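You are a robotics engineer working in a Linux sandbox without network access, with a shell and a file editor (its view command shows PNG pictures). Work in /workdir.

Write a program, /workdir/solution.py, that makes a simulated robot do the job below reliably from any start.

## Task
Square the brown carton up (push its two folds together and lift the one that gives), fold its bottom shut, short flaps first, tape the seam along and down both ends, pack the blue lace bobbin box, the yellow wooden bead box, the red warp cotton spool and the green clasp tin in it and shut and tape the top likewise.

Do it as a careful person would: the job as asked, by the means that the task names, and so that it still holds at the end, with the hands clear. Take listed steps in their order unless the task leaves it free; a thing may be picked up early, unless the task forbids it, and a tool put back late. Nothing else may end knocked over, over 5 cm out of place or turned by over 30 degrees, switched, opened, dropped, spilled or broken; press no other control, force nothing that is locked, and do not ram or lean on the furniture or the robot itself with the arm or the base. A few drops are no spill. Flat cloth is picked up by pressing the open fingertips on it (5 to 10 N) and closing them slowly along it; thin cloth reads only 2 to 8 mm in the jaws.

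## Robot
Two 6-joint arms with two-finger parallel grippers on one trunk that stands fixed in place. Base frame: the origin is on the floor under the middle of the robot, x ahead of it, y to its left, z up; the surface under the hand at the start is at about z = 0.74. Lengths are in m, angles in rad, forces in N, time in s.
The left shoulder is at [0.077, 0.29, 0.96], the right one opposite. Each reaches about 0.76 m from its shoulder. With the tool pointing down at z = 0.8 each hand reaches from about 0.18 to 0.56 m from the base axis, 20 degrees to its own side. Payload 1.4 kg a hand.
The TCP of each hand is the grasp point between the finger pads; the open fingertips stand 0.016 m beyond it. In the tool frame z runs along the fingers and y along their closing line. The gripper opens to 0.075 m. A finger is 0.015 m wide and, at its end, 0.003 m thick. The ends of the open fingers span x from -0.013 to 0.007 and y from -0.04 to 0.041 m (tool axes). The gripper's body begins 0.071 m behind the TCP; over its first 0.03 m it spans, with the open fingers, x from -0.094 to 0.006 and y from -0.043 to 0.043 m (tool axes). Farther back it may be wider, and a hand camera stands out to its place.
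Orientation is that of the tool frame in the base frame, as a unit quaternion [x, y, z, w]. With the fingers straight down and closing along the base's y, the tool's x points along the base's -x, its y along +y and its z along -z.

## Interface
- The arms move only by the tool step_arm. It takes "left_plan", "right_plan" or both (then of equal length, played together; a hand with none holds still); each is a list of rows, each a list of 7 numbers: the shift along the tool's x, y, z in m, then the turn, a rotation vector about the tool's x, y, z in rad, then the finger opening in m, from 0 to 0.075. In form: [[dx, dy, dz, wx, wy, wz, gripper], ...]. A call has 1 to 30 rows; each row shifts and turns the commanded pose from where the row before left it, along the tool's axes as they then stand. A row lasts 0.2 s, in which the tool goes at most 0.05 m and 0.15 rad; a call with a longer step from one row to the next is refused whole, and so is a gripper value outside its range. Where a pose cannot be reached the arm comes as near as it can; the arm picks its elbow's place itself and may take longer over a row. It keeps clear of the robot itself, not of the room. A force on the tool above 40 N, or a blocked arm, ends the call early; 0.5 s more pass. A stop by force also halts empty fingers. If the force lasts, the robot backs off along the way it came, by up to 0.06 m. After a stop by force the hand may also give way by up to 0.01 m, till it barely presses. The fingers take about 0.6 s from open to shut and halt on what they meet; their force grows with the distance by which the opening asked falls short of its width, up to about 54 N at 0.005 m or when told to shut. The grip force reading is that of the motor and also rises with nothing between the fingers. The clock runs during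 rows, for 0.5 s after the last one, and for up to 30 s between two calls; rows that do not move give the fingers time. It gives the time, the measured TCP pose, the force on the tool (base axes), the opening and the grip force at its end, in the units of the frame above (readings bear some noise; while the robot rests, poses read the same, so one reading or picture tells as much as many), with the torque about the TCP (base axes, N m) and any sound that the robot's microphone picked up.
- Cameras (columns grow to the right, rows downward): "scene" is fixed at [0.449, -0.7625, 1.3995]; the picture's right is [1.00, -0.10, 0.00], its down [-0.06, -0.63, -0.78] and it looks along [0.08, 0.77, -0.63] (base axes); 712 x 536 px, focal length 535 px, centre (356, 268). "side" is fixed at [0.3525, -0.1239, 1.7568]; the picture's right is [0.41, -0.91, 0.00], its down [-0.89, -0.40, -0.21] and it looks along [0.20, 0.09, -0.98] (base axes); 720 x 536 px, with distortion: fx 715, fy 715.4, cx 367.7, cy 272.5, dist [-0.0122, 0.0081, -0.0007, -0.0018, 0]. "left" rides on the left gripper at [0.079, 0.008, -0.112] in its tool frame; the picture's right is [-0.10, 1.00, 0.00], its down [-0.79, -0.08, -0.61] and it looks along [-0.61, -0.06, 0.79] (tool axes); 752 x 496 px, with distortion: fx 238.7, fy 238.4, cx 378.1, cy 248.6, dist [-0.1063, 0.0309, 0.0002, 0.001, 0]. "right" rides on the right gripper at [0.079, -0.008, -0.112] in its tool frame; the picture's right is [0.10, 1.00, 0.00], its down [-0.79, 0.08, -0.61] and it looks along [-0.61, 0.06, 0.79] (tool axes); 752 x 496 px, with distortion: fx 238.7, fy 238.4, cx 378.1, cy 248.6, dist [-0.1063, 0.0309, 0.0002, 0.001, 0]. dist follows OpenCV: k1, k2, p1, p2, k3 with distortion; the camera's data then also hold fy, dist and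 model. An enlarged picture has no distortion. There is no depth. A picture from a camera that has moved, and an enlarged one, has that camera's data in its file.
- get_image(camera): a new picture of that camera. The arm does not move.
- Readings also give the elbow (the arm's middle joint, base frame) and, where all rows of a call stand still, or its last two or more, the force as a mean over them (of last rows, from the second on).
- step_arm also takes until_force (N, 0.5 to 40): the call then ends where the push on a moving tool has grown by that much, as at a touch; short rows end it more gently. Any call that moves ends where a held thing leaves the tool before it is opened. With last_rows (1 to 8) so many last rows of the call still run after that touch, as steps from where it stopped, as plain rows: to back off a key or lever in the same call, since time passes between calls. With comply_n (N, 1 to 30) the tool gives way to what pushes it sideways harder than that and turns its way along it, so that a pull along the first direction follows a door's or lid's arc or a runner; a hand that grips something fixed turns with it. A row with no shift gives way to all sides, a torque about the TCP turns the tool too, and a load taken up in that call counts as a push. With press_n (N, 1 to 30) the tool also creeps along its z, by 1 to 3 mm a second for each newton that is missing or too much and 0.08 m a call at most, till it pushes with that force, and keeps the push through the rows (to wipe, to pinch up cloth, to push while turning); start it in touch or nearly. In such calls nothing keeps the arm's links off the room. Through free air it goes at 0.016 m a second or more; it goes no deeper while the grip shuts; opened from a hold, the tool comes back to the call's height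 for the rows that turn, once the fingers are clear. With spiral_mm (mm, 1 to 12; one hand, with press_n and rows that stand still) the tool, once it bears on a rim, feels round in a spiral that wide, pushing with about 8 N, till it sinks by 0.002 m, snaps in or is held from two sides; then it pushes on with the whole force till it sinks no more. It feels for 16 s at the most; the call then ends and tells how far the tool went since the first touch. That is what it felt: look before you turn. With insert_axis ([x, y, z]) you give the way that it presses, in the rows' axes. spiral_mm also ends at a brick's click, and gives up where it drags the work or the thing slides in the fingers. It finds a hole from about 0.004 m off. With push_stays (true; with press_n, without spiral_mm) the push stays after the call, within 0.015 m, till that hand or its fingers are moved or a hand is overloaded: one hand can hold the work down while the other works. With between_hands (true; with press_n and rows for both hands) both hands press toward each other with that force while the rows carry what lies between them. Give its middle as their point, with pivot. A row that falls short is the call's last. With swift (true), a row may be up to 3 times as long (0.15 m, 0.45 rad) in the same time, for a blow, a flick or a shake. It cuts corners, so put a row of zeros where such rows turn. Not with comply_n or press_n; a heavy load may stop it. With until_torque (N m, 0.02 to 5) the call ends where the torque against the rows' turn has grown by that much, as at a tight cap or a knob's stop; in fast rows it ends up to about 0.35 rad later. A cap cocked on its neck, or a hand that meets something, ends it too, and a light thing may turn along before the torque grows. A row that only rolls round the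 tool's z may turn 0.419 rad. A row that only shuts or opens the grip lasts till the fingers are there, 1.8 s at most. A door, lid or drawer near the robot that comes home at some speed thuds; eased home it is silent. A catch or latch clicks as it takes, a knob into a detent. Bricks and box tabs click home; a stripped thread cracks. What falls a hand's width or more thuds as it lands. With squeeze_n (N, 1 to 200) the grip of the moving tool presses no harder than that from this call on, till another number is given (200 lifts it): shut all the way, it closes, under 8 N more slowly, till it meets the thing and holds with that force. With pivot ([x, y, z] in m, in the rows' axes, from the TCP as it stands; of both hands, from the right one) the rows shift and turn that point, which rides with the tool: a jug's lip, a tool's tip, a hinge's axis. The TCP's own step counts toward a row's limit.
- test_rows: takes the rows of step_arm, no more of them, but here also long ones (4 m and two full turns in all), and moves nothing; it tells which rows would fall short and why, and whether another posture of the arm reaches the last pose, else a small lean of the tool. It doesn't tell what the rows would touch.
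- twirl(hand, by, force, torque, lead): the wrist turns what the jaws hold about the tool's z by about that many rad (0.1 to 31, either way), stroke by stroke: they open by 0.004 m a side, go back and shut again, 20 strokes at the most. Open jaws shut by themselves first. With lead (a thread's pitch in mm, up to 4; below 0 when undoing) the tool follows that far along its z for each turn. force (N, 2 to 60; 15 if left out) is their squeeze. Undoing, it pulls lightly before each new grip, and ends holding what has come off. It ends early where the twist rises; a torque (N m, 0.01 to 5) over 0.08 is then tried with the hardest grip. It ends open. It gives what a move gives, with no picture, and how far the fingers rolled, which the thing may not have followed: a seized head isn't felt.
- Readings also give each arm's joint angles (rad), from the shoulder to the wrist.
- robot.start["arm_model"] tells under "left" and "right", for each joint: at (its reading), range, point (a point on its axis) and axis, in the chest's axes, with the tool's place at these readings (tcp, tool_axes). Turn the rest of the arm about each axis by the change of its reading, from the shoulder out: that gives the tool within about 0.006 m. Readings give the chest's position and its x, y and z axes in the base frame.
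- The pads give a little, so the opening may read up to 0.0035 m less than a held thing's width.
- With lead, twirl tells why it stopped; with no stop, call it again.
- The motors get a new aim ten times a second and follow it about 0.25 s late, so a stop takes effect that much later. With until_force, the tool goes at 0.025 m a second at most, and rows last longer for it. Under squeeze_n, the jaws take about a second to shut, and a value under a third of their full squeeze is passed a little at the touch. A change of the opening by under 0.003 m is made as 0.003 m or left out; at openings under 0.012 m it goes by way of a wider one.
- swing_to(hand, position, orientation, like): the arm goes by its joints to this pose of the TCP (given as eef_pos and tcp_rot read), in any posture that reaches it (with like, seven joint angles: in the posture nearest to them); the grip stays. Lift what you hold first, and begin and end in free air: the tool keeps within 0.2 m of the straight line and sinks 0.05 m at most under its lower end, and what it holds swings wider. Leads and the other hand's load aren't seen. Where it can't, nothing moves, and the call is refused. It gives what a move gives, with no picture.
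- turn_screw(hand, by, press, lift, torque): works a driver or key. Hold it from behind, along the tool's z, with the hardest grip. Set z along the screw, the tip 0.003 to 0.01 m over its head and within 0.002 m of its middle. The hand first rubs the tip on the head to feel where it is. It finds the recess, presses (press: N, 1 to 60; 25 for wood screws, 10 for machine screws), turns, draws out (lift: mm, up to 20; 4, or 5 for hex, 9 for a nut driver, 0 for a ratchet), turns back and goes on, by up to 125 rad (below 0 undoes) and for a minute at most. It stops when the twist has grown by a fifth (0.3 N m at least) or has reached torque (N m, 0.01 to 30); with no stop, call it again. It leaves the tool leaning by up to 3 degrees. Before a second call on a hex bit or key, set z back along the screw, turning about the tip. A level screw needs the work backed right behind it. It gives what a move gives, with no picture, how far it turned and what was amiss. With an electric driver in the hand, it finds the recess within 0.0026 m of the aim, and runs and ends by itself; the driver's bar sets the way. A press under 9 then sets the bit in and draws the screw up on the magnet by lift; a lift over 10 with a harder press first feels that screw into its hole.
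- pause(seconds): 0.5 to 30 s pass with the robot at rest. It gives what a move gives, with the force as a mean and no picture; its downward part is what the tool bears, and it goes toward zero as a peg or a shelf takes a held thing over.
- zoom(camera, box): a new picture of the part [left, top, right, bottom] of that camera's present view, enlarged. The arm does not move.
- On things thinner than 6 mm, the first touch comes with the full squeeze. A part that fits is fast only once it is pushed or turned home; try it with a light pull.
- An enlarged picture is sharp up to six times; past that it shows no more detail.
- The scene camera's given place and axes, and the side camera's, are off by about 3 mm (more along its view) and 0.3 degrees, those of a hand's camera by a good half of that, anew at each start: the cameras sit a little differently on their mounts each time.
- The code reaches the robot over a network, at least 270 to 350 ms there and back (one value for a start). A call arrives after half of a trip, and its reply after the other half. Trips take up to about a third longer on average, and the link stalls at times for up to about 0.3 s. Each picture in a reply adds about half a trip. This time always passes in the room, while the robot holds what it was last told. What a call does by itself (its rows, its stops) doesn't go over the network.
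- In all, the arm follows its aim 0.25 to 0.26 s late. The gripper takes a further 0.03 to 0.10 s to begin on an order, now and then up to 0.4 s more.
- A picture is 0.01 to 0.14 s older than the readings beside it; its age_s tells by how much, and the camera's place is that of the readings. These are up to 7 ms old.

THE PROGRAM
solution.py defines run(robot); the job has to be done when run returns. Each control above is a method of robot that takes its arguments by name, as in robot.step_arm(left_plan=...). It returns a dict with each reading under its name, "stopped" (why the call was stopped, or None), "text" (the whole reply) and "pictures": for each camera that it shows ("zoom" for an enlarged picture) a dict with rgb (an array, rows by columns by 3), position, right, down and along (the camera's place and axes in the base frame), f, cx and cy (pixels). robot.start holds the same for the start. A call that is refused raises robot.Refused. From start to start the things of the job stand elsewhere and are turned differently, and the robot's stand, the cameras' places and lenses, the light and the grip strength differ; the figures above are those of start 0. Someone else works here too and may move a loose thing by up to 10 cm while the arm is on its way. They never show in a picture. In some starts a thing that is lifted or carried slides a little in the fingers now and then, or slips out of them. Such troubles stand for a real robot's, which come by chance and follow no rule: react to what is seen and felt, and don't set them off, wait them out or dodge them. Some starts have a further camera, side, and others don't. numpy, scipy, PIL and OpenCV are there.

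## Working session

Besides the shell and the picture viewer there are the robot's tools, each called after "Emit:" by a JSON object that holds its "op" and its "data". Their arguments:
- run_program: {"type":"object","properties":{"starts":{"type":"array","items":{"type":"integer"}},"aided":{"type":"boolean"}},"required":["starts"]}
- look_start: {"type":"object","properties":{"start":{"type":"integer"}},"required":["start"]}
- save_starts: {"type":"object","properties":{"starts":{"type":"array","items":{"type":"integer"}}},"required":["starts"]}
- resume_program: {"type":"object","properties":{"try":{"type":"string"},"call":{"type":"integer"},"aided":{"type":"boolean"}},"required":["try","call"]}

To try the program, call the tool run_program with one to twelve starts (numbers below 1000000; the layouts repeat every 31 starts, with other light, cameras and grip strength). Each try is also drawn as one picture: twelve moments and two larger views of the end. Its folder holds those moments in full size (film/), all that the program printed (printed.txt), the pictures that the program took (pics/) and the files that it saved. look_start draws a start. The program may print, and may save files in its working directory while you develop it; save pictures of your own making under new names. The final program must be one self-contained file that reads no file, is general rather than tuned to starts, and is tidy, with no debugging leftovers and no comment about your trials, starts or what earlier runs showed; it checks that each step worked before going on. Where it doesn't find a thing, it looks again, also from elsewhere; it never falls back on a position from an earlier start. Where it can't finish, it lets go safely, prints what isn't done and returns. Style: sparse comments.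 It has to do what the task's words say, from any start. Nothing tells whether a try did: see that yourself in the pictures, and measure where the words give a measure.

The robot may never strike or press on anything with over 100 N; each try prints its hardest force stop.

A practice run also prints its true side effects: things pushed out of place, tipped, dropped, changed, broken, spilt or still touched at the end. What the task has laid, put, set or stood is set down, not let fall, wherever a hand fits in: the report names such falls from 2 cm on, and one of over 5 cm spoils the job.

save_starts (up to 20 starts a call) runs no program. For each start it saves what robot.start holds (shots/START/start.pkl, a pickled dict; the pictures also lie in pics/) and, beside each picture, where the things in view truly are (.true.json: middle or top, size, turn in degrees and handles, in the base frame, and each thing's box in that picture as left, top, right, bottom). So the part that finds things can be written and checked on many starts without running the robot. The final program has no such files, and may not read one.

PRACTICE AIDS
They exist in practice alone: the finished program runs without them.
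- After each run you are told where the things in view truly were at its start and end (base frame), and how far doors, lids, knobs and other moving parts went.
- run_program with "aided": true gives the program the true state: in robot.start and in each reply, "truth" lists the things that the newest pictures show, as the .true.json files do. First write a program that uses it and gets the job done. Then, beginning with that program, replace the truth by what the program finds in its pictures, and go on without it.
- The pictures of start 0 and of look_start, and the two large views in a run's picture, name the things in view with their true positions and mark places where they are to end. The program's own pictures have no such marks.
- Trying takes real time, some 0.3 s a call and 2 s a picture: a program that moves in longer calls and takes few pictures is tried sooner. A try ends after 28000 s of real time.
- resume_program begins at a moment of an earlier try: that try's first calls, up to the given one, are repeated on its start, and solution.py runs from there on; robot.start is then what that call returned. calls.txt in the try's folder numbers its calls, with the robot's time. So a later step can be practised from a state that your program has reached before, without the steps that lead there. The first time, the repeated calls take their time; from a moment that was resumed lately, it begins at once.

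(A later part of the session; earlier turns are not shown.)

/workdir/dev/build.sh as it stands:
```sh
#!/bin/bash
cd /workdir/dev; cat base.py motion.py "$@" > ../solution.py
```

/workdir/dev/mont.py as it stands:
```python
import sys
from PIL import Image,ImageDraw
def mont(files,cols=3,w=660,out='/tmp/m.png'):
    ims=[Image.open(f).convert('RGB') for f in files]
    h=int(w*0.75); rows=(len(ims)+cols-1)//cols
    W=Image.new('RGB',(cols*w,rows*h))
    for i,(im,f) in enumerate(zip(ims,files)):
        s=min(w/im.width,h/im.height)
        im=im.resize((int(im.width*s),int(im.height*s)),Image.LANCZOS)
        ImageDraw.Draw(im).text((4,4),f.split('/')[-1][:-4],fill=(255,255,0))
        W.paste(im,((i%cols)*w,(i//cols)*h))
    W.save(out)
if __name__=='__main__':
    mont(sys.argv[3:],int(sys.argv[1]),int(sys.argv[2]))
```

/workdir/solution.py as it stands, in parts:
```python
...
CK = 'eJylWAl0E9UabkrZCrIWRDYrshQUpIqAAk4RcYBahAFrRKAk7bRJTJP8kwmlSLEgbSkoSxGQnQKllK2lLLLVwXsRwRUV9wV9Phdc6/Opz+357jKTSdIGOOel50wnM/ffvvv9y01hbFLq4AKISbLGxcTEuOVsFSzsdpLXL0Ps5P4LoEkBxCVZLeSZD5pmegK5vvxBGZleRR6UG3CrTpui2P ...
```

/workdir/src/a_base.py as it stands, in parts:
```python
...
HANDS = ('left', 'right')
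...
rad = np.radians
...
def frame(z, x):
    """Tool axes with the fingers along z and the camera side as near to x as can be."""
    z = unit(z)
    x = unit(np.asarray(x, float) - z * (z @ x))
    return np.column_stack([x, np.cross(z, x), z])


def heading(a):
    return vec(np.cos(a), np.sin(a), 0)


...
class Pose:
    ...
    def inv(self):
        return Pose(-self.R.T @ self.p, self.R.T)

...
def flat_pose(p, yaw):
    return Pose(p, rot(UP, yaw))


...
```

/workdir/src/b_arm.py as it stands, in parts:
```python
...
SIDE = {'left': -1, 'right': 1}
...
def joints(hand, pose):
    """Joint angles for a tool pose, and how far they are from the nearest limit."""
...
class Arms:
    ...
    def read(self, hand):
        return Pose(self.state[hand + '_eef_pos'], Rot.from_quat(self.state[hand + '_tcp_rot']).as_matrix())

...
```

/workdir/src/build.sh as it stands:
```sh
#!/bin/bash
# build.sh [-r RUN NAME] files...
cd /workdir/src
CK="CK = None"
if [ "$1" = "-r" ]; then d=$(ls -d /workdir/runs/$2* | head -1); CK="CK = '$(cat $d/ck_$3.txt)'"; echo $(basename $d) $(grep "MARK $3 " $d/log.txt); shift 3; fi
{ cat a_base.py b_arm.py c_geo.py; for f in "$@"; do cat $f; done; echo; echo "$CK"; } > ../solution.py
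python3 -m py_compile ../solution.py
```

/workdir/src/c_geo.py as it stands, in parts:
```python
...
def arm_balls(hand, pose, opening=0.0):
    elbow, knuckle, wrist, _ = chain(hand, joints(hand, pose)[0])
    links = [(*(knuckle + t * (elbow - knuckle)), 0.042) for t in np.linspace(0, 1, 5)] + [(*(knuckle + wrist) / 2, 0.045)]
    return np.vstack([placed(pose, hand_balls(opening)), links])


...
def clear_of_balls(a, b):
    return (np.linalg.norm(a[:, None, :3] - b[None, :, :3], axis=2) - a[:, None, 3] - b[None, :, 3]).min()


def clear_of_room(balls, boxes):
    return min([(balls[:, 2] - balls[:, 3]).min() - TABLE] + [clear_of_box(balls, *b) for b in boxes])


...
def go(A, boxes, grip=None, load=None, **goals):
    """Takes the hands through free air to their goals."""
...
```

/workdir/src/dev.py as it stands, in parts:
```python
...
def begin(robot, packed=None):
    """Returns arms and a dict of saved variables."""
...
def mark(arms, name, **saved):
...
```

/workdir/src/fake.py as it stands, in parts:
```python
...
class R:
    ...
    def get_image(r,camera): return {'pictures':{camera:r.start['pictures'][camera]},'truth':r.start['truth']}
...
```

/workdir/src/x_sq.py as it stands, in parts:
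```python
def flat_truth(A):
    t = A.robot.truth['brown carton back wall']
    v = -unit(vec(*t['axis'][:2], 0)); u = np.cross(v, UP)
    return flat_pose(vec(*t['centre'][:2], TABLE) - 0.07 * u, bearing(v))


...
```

View /tmp/m.png

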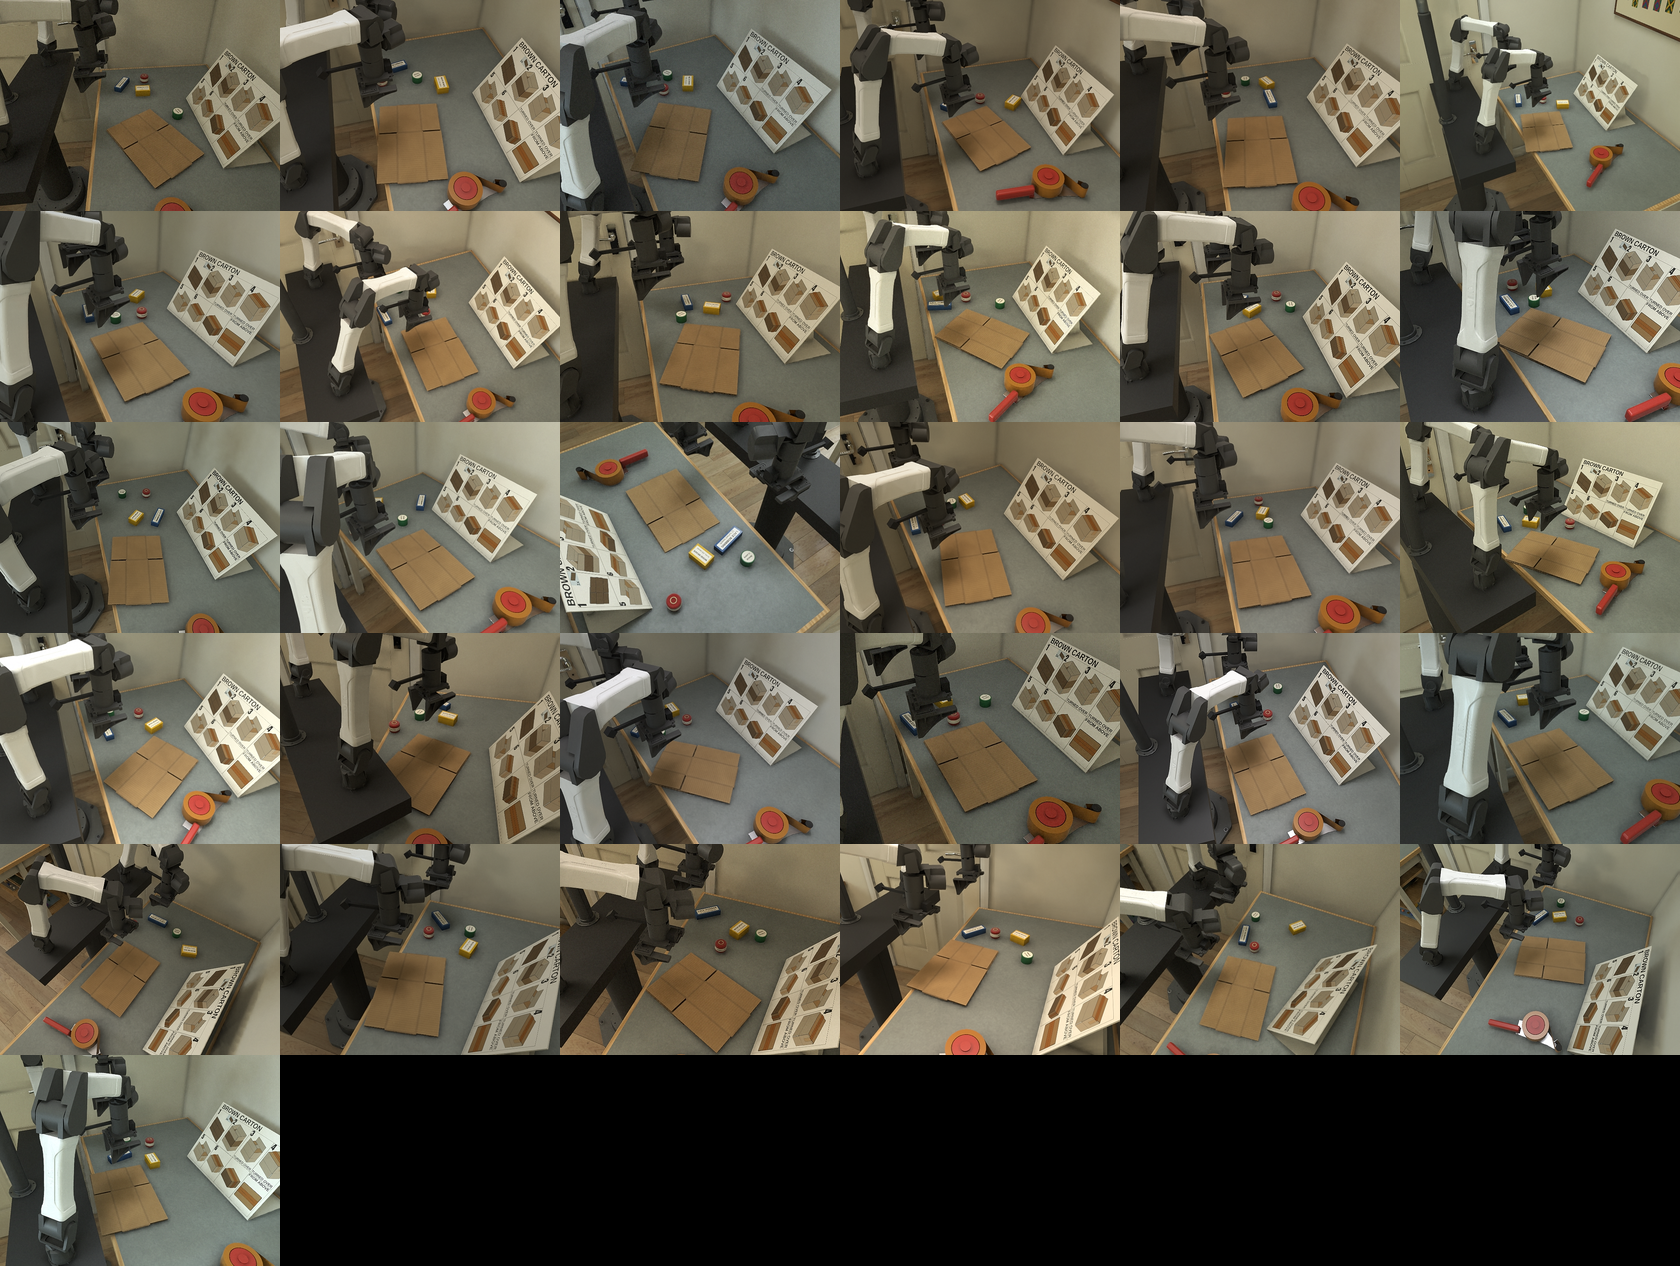

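```bash
cd /workdir/src; cat > x_t.py <<'E'
PLATFORM = (flat_pose((-0.03, 0, 0.8), 0), (0.2, 0.43, 0.05))
def park(h):
    return Pose((0.27, -0.42 * SIDE[h], 1.02), frame((0.5, -0.2 * SIDE[h], -1), (-1, 0, 0)))
def run(robot):
    A, S = begin(robot, CK)
    A.robot.get_image(camera='scene')
    F = flat_truth(A)
    rng = np.random.default_rng(1)
    corners = F([(x, y, 0) for x in (-0.12, 0.12) for y in (-0.17, 0.17)])
    mounts = {}
    for h in HANDS:
        c = robot.start['pictures'][h]
        mounts[h] = A.read(h).inv() * Pose(c['position'], np.column_stack([c['right'], c['down'], c['along']]))
    room = [PLATFORM, (flat_pose((0.85, -0.1, 0.9), 0), (0.22, 0.6, 0.2)), (flat_pose((0.5, 0, 0.74), 0), (0.5, 0.8, 0.07))]
    go(A, room, left=park('left'), right=park('right'))
    A.robot.get_image(camera='scene')
    for h in HANDS:
        o = HANDS[1 - HANDS.index(h)]
        poses = []
        while len(poses) < 18:
            p = rng.uniform((0.25, -0.35 if h == 'right' else -0.15, 0.86), (0.55, 0.1 if h == 'right' else 0.25, 1.1))
            P = Pose(p, frame((*rng.uniform(-1.2, 1.2, 2), -1), heading(rng.uniform(0, 6.3))))
            if joints(h, P)[1] < rad(10): continue
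            b = arm_balls(h, P, 0.075)
            if clear_of_room(b, room) < 0.04 or clear_of_balls(b, arm_balls(o, park(o))) < 0.06: continue
            q = (P * mounts[h]).inv()(corners)
            if q[:, 2].min() < 0.08 or np.abs(q[:, 0] / q[:, 2]).max() > 1.6 or np.abs(q[:, 1] / q[:, 2]).max() > 1.1: continue
            poses.append(P)
        while poses:
            q = joints(h, A.cmd[h])[0]
            P = poses.pop(int(np.argmin([np.abs(joints(h, p)[0] - q).max() for p in poses])))
            go(A, room, **{h: P})
            A.robot.get_image(camera=h)
        go(A, room, **{h: park(h)})
    mark(A, 'end')
E
./build.sh dev.py x_sq.py x_t.py; for s in 24 6 13; do python3 fake.py $s; grep route /tmp/fake/log.txt | awk '$4<-0.005' ; done
```

```text
== MARK end call 77
#77 t86 r [270 -420 1020] e[-0 0 -0|0 -0 -0] F[0 -1 -0] o75.0 ['']
== MARK end call 77
#77 t86 r [270 -420 1020] e[0 -0 -0|0 -0 0] F[-0 0 -0] o75.0 ['']
== MARK end call 77
#77 t87 r [270 -420 1020] e[-0 -0 0|0 -0 0] F[-1 0 -0] o75.0 ['']
```

Emit:
{"op": "run_program", "data": {"starts": [24,6,13], "aided": true}}

```text
start 24: the program ran to its end; ended at 112 s after 77 calls; force stops 0; side effects: none; picture: runs/042_start24/film.png
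truly, at the start (base frame, m): brown carton middle [0.395, -0.1, 0.741], turned -90.0 degrees; blue lace bobbin box middle [0.352, 0.221, 0.754], turned -176.0 degrees; brown carton inside top [0.35, -0.1, 0.813], turned -90.0 degrees; yellow wooden bead box middle [0.601, 0.135, 0.758], turned -154.0 degrees; red warp cotton spool middle [0.259, 0.109, 0.761], turned -59.0 degrees; green clasp tin middle [0.489, 0.201, 0.757], turned -168.0 degrees; brown carton left bottom flap middle [0.313, -0.07, 0.747], turned to 0.0 degrees (shut 90.0, open 0.0); brown carton front bottom flap middle [0.31, -0.1, 0.741], turned to 0.0 degrees (shut 90.0, open 0.0); brown carton left wall middle [0.395, -0.07, 0.747], turned to 2.0 degrees (shut 90.0, open 0.0); brown carton back bottom flap middle [0.309, -0.24, 0.75], turned to 0.0 degrees (shut 90.0, open 0.0); brown carton back wall middle [0.395, -0.24, 0.75], turned to 178.0 degrees (shut 90.0, open 0.0); brown carton left top flap middle [0.477, -0.07, 0.747], turned to 0.0 degrees (shut 90.0, open 0.0); brown carton front top flap middle [0.48, -0.1, 0.741], turned to 0.0 degrees (shut 90.0, open 0.0); brown carton back top flap middle [0.48, -0.24, 0.75], turned to 0.0 degrees (shut 90.0, open 0.0); red tape gun middle [0.414, -0.486, 0.769], turned 10.0 degrees; door lever middle [0.089, 0.522, 1.021], turned to -0.0 degrees (shut 0.0, open 40.0)
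truly, at the end (base frame, m): brown carton middle [0.395, -0.1, 0.741], turned -90.0 degrees; blue lace bobbin box middle [0.352, 0.221, 0.754], turned -176.0 degrees; brown carton inside top [0.35, -0.1, 0.813], turned -90.0 degrees; yellow wooden bead box middle [0.601, 0.135, 0.758], turned -154.0 degrees; red warp cotton spool middle [0.259, 0.109, 0.761], turned -59.0 degrees; green clasp tin middle [0.489, 0.201, 0.757], turned -168.0 degrees; door lever middle [0.089, 0.522, 1.021], turned to -0.0 degrees (shut 0.0, open 40.0); red tape gun middle [0.414, -0.486, 0.769], turned 10.0 degrees; brown carton back bottom flap middle [0.309, -0.24, 0.75], turned to 0.0 degrees (shut 90.0, open 0.0); brown carton back wall middle [0.395, -0.24, 0.75], turned to 178.0 degrees (shut 90.0, open 0.0); brown carton back top flap middle [0.48, -0.24, 0.75], turned to 0.0 degrees (shut 90.0, open 0.0); brown carton front bottom flap middle [0.31, -0.1, 0.741], turned to 0.0 degrees (shut 90.0, open 0.0); brown carton left bottom flap middle [0.313, -0.07, 0.747], turned to 0.0 degrees (shut 90.0, open 0.0)
truly, parts that move: brown carton left bottom flap turns from 90 (shut) to 0 (open) degrees: 0 at the start, 0 to 0 on the way, 0 at the end; brown carton front bottom flap turns from 90 (shut) to 0 (open) degrees: 0 at the start, 0 to 0 on the way, 0 at the end; brown carton left wall turns from 90 (shut) to 0 (open) degrees: 2 at the start, 2 to 2 on the way, 2 at the end; brown carton back bottom flap turns from 90 (shut) to 0 (open) degrees: 0 at the start, 0 to 0 on the way, 0 at the end; brown carton back wall turns from 90 (shut) to 0 (open) degrees: 178 at the start, 178 to 178 on the way, 178 at the end; brown carton left top flap turns from 90 (shut) to 0 (open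) degrees: 0 at the start, 0 to 0 on the way, 0 at the end; brown carton front top flap turns from 90 (shut) to 0 (open) degrees: 0 at the start, 0 to 0 on the way, 0 at the end; brown carton back top flap turns from 90 (shut) to 0 (open) degrees: 0 at the start, 0 to 0 on the way, 0 at the end

start 6: the program ran to its end; ended at 104 s after 77 calls; force stops 0; side effects: none; picture: runs/042_start6/film.png
truly, at the start (base frame, m): blue lace bobbin box middle [0.372, 0.214, 0.754], turned 80.0 degrees; brown carton inside top [0.4, -0.05, 0.813], turned -90.0 degrees; yellow wooden bead box middle [0.634, 0.239, 0.758], turned 33.0 degrees; red warp cotton spool middle [0.583, 0.091, 0.761], turned 24.0 degrees; green clasp tin middle [0.465, 0.113, 0.757], turned -9.0 degrees; brown carton back bottom flap middle [0.359, -0.19, 0.75], turned to 0.0 degrees (shut 90.0, open 0.0); brown carton front bottom flap middle [0.36, -0.05, 0.741], turned to 0.0 degrees (shut 90.0, open 0.0); brown carton left bottom flap middle [0.363, -0.02, 0.747], turned to 0.0 degrees (shut 90.0, open 0.0); brown carton right bottom flap middle [0.363, -0.22, 0.744], turned to -0.0 degrees (shut 90.0, open 0.0); brown carton back wall middle [0.445, -0.19, 0.75], turned to 178.0 degrees (shut 90.0, open 0.0); brown carton left wall middle [0.445, -0.02, 0.747], turned to 2.0 degrees (shut 90.0, open 0.0); brown carton right wall middle [0.445, -0.22, 0.744], turned to 2.0 degrees (shut 90.0, open 0.0); brown carton back top flap middle [0.53, -0.19, 0.75], turned to 0.0 degrees (shut 90.0, open 0.0); brown carton front top flap middle [0.53, -0.05, 0.741], turned to 0.0 degrees (shut 90.0, open 0.0); brown carton left top flap middle [0.527, -0.02, 0.747], turned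 to 0.0 degrees (shut 90.0, open 0.0); brown carton right top flap middle [0.527, -0.22, 0.744], turned to -0.0 degrees (shut 90.0, open 0.0)
truly, at the end (base frame, m): blue lace bobbin box middle [0.372, 0.214, 0.754], turned 80.0 degrees; brown carton inside top [0.4, -0.05, 0.813], turned -90.0 degrees; yellow wooden bead box middle [0.634, 0.239, 0.758], turned 33.0 degrees; red warp cotton spool middle [0.583, 0.091, 0.761], turned 24.0 degrees; green clasp tin middle [0.465, 0.113, 0.757], turned -9.0 degrees; red tape gun middle [0.464, -0.436, 0.769], turned 10.0 degrees; brown carton right bottom flap middle [0.363, -0.22, 0.744], turned to -0.0 degrees (shut 90.0, open 0.0); brown carton back bottom flap middle [0.359, -0.19, 0.75], turned to 0.0 degrees (shut 90.0, open 0.0); brown carton right wall middle [0.445, -0.22, 0.744], turned to 2.0 degrees (shut 90.0, open 0.0); brown carton back wall middle [0.445, -0.19, 0.75], turned to 178.0 degrees (shut 90.0, open 0.0); brown carton right top flap middle [0.527, -0.22, 0.744], turned to -0.0 degrees (shut 90.0, open 0.0); brown carton back top flap middle [0.53, -0.19, 0.75], turned to 0.0 degrees (shut 90.0, open 0.0); door middle [-0.15, 0.572, 0.999], turned to 0.0 degrees (shut 0.0, open 100.0)
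truly, parts that move: brown carton back bottom flap turns from 90 (shut) to 0 (open) degrees: 0 at the start, 0 to 0 on the way, 0 at the end; brown carton front bottom flap turns from 90 (shut) to 0 (open) degrees: 0 at the start, 0 to 0 on the way, 0 at the end; brown carton left bottom flap turns from 90 (shut) to 0 (open) degrees: 0 at the start, 0 to 0 on the way, 0 at the end; brown carton right bottom flap turns from 90 (shut) to 0 (open) degrees: -0 at the start, -0 to -0 on the way, -0 at the end; brown carton back wall turns from 90 (shut) to 0 (open) degrees: 178 at the start, 178 to 178 on the way, 178 at the end; brown carton left wall turns from 90 (shut) to 0 (open) degrees: 2 at the start, 2 to 2 on the way, 2 at the end; brown carton right wall turns from 90 (shut) to 0 (open) degrees: 2 at the start, 2 to 2 on the way, 2 at the end; brown carton back top flap turns from 90 (shut) to 0 (open) degrees: 0 at the start, 0 to 0 on the way, 0 at the end

start 13: the program ran to its end; ended at 109 s after 77 calls; force stops 0; side effects: none; picture: runs/042_start13/film.png
truly, at the start (base frame, m): blue lace bobbin box middle [0.739, 0.235, 0.754], turned -136.0 degrees; brown carton inside top [0.44, -0.012, 0.813], turned -96.0 degrees; yellow wooden bead box middle [0.546, 0.38, 0.758], turned 141.0 degrees; red warp cotton spool middle [0.361, 0.244, 0.761], turned 152.0 degrees; green clasp tin middle [0.569, 0.167, 0.757], turned -127.0 degrees; brown carton front bottom flap middle [0.399, -0.008, 0.741], turned to 0.0 degrees (shut 90.0, open 0.0); brown carton back bottom flap middle [0.385, -0.147, 0.75], turned to 0.0 degrees (shut 90.0, open 0.0); brown carton left bottom flap middle [0.406, 0.022, 0.747], turned to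 0.0 degrees (shut 90.0, open 0.0); brown carton right bottom flap middle [0.386, -0.177, 0.744], turned to -0.0 degrees (shut 90.0, open 0.0); brown carton back wall middle [0.47, -0.155, 0.75], turned to 178.0 degrees (shut 90.0, open 0.0); brown carton left wall middle [0.487, 0.014, 0.747], turned to 2.0 degrees (shut 90.0, open 0.0); brown carton right wall middle [0.468, -0.185, 0.744], turned to 2.0 degrees (shut 90.0, open 0.0); brown carton left top flap middle [0.569, 0.006, 0.747], turned to 0.0 degrees (shut 90.0, open 0.0); brown carton front top flap middle [0.569, -0.024, 0.741], turned to 0.0 degrees (shut 90.0, open 0.0); brown carton back top flap middle [0.556, -0.164, 0.75], turned to 0.0 degrees (shut 90.0, open 0.0); brown carton right top flap middle [0.549, -0.193, 0.744], turned to -0.0 degrees (shut 90.0, open 0.0)
truly, at the end (base frame, m): blue lace bobbin box middle [0.739, 0.235, 0.754], turned -136.0 degrees; brown carton inside top [0.44, -0.012, 0.813], turned -96.0 degrees; yellow wooden bead box middle [0.546, 0.38, 0.758], turned 141.0 degrees; red warp cotton spool middle [0.361, 0.244, 0.761], turned 152.0 degrees; green clasp tin middle [0.569, 0.167, 0.757], turned -127.0 degrees; door lever middle [0.189, 0.622, 1.021], turned to -0.0 degrees (shut 0.0, open 40.0); red tape gun middle [0.528, -0.422, 0.769], turned -8.0 degrees; brown carton right bottom flap middle [0.386, -0.177, 0.744], turned to -0.0 degrees (shut 90.0, open 0.0); brown carton back bottom flap middle [0.385, -0.147, 0.75], turned to 0.0 degrees (shut 90.0, open 0.0); door middle [-0.1, 0.622, 0.999], turned to 0.0 degrees (shut 0.0, open 100.0); brown carton back wall middle [0.47, -0.155, 0.75], turned to 178.0 degrees (shut 90.0, open 0.0)
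truly, parts that move: brown carton front bottom flap turns from 90 (shut) to 0 (open) degrees: 0 at the start, 0 to 0 on the way, 0 at the end; brown carton back bottom flap turns from 90 (shut) to 0 (open) degrees: 0 at the start, 0 to 0 on the way, 0 at the end; brown carton left bottom flap turns from 90 (shut) to 0 (open) degrees: 0 at the start, 0 to 0 on the way, 0 at the end; brown carton right bottom flap turns from 90 (shut) to 0 (open) degrees: -0 at the start, -0 to -0 on the way, -0 at the end; brown carton back wall turns from 90 (shut) to 0 (open) degrees: 178 at the start, 178 to 178 on the way, 178 at the end; brown carton left wall turns from 90 (shut) to 0 (open) degrees: 2 at the start, 2 to 2 on the way, 2 at the end; brown carton right wall turns from 90 (shut) to 0 (open) degrees: 2 at the start, 2 to 2 on the way, 2 at the end; brown carton left top flap turns from 90 (shut) to 0 (open) degrees: 0 at the start, 0 to 0 on the way, 0 at the end
```

```bash
ls /workdir/runs | tail -3
```

```text
042_start13
042_start24
042_start6
```

```bash
cd /workdir; python3 dev/mont.py 4 400 $(ls runs/042_start6/pics/*_left.png | sed -n '2,7p') $(ls runs/042_start13/pics/*_right.png | sed -n '2,7p') runs/042_start{6,13,24}/pics/00[3-4]_scene.png; ls runs/042_start6/pics | head -20; head -12 runs/042_start6/calls.txt | cut -c1-150
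```

```text
000_left.json
000_left.png
000_right.json
000_right.png
000_scene.json
000_scene.png
000_side.json
000_side.png
001_scene.json
001_scene.png
003_scene.json
003_scene.png
005_left.json
005_left.png
008_left.json
008_left.png
010_left.json
010_left.png
013_left.json
013_left.png
1 0.2 s get_image
2 2.9 s step_arm
3 3.2 s get_image
4 5.8 s step_arm
5 6.1 s get_image
6 8.6 s step_arm
7 8.9 s get_image
8 11.9 s step_arm
9 12.2 s get_image
10 14.8 s step_arm
11 15.1 s get_image
12 16.7 s step_arm
```

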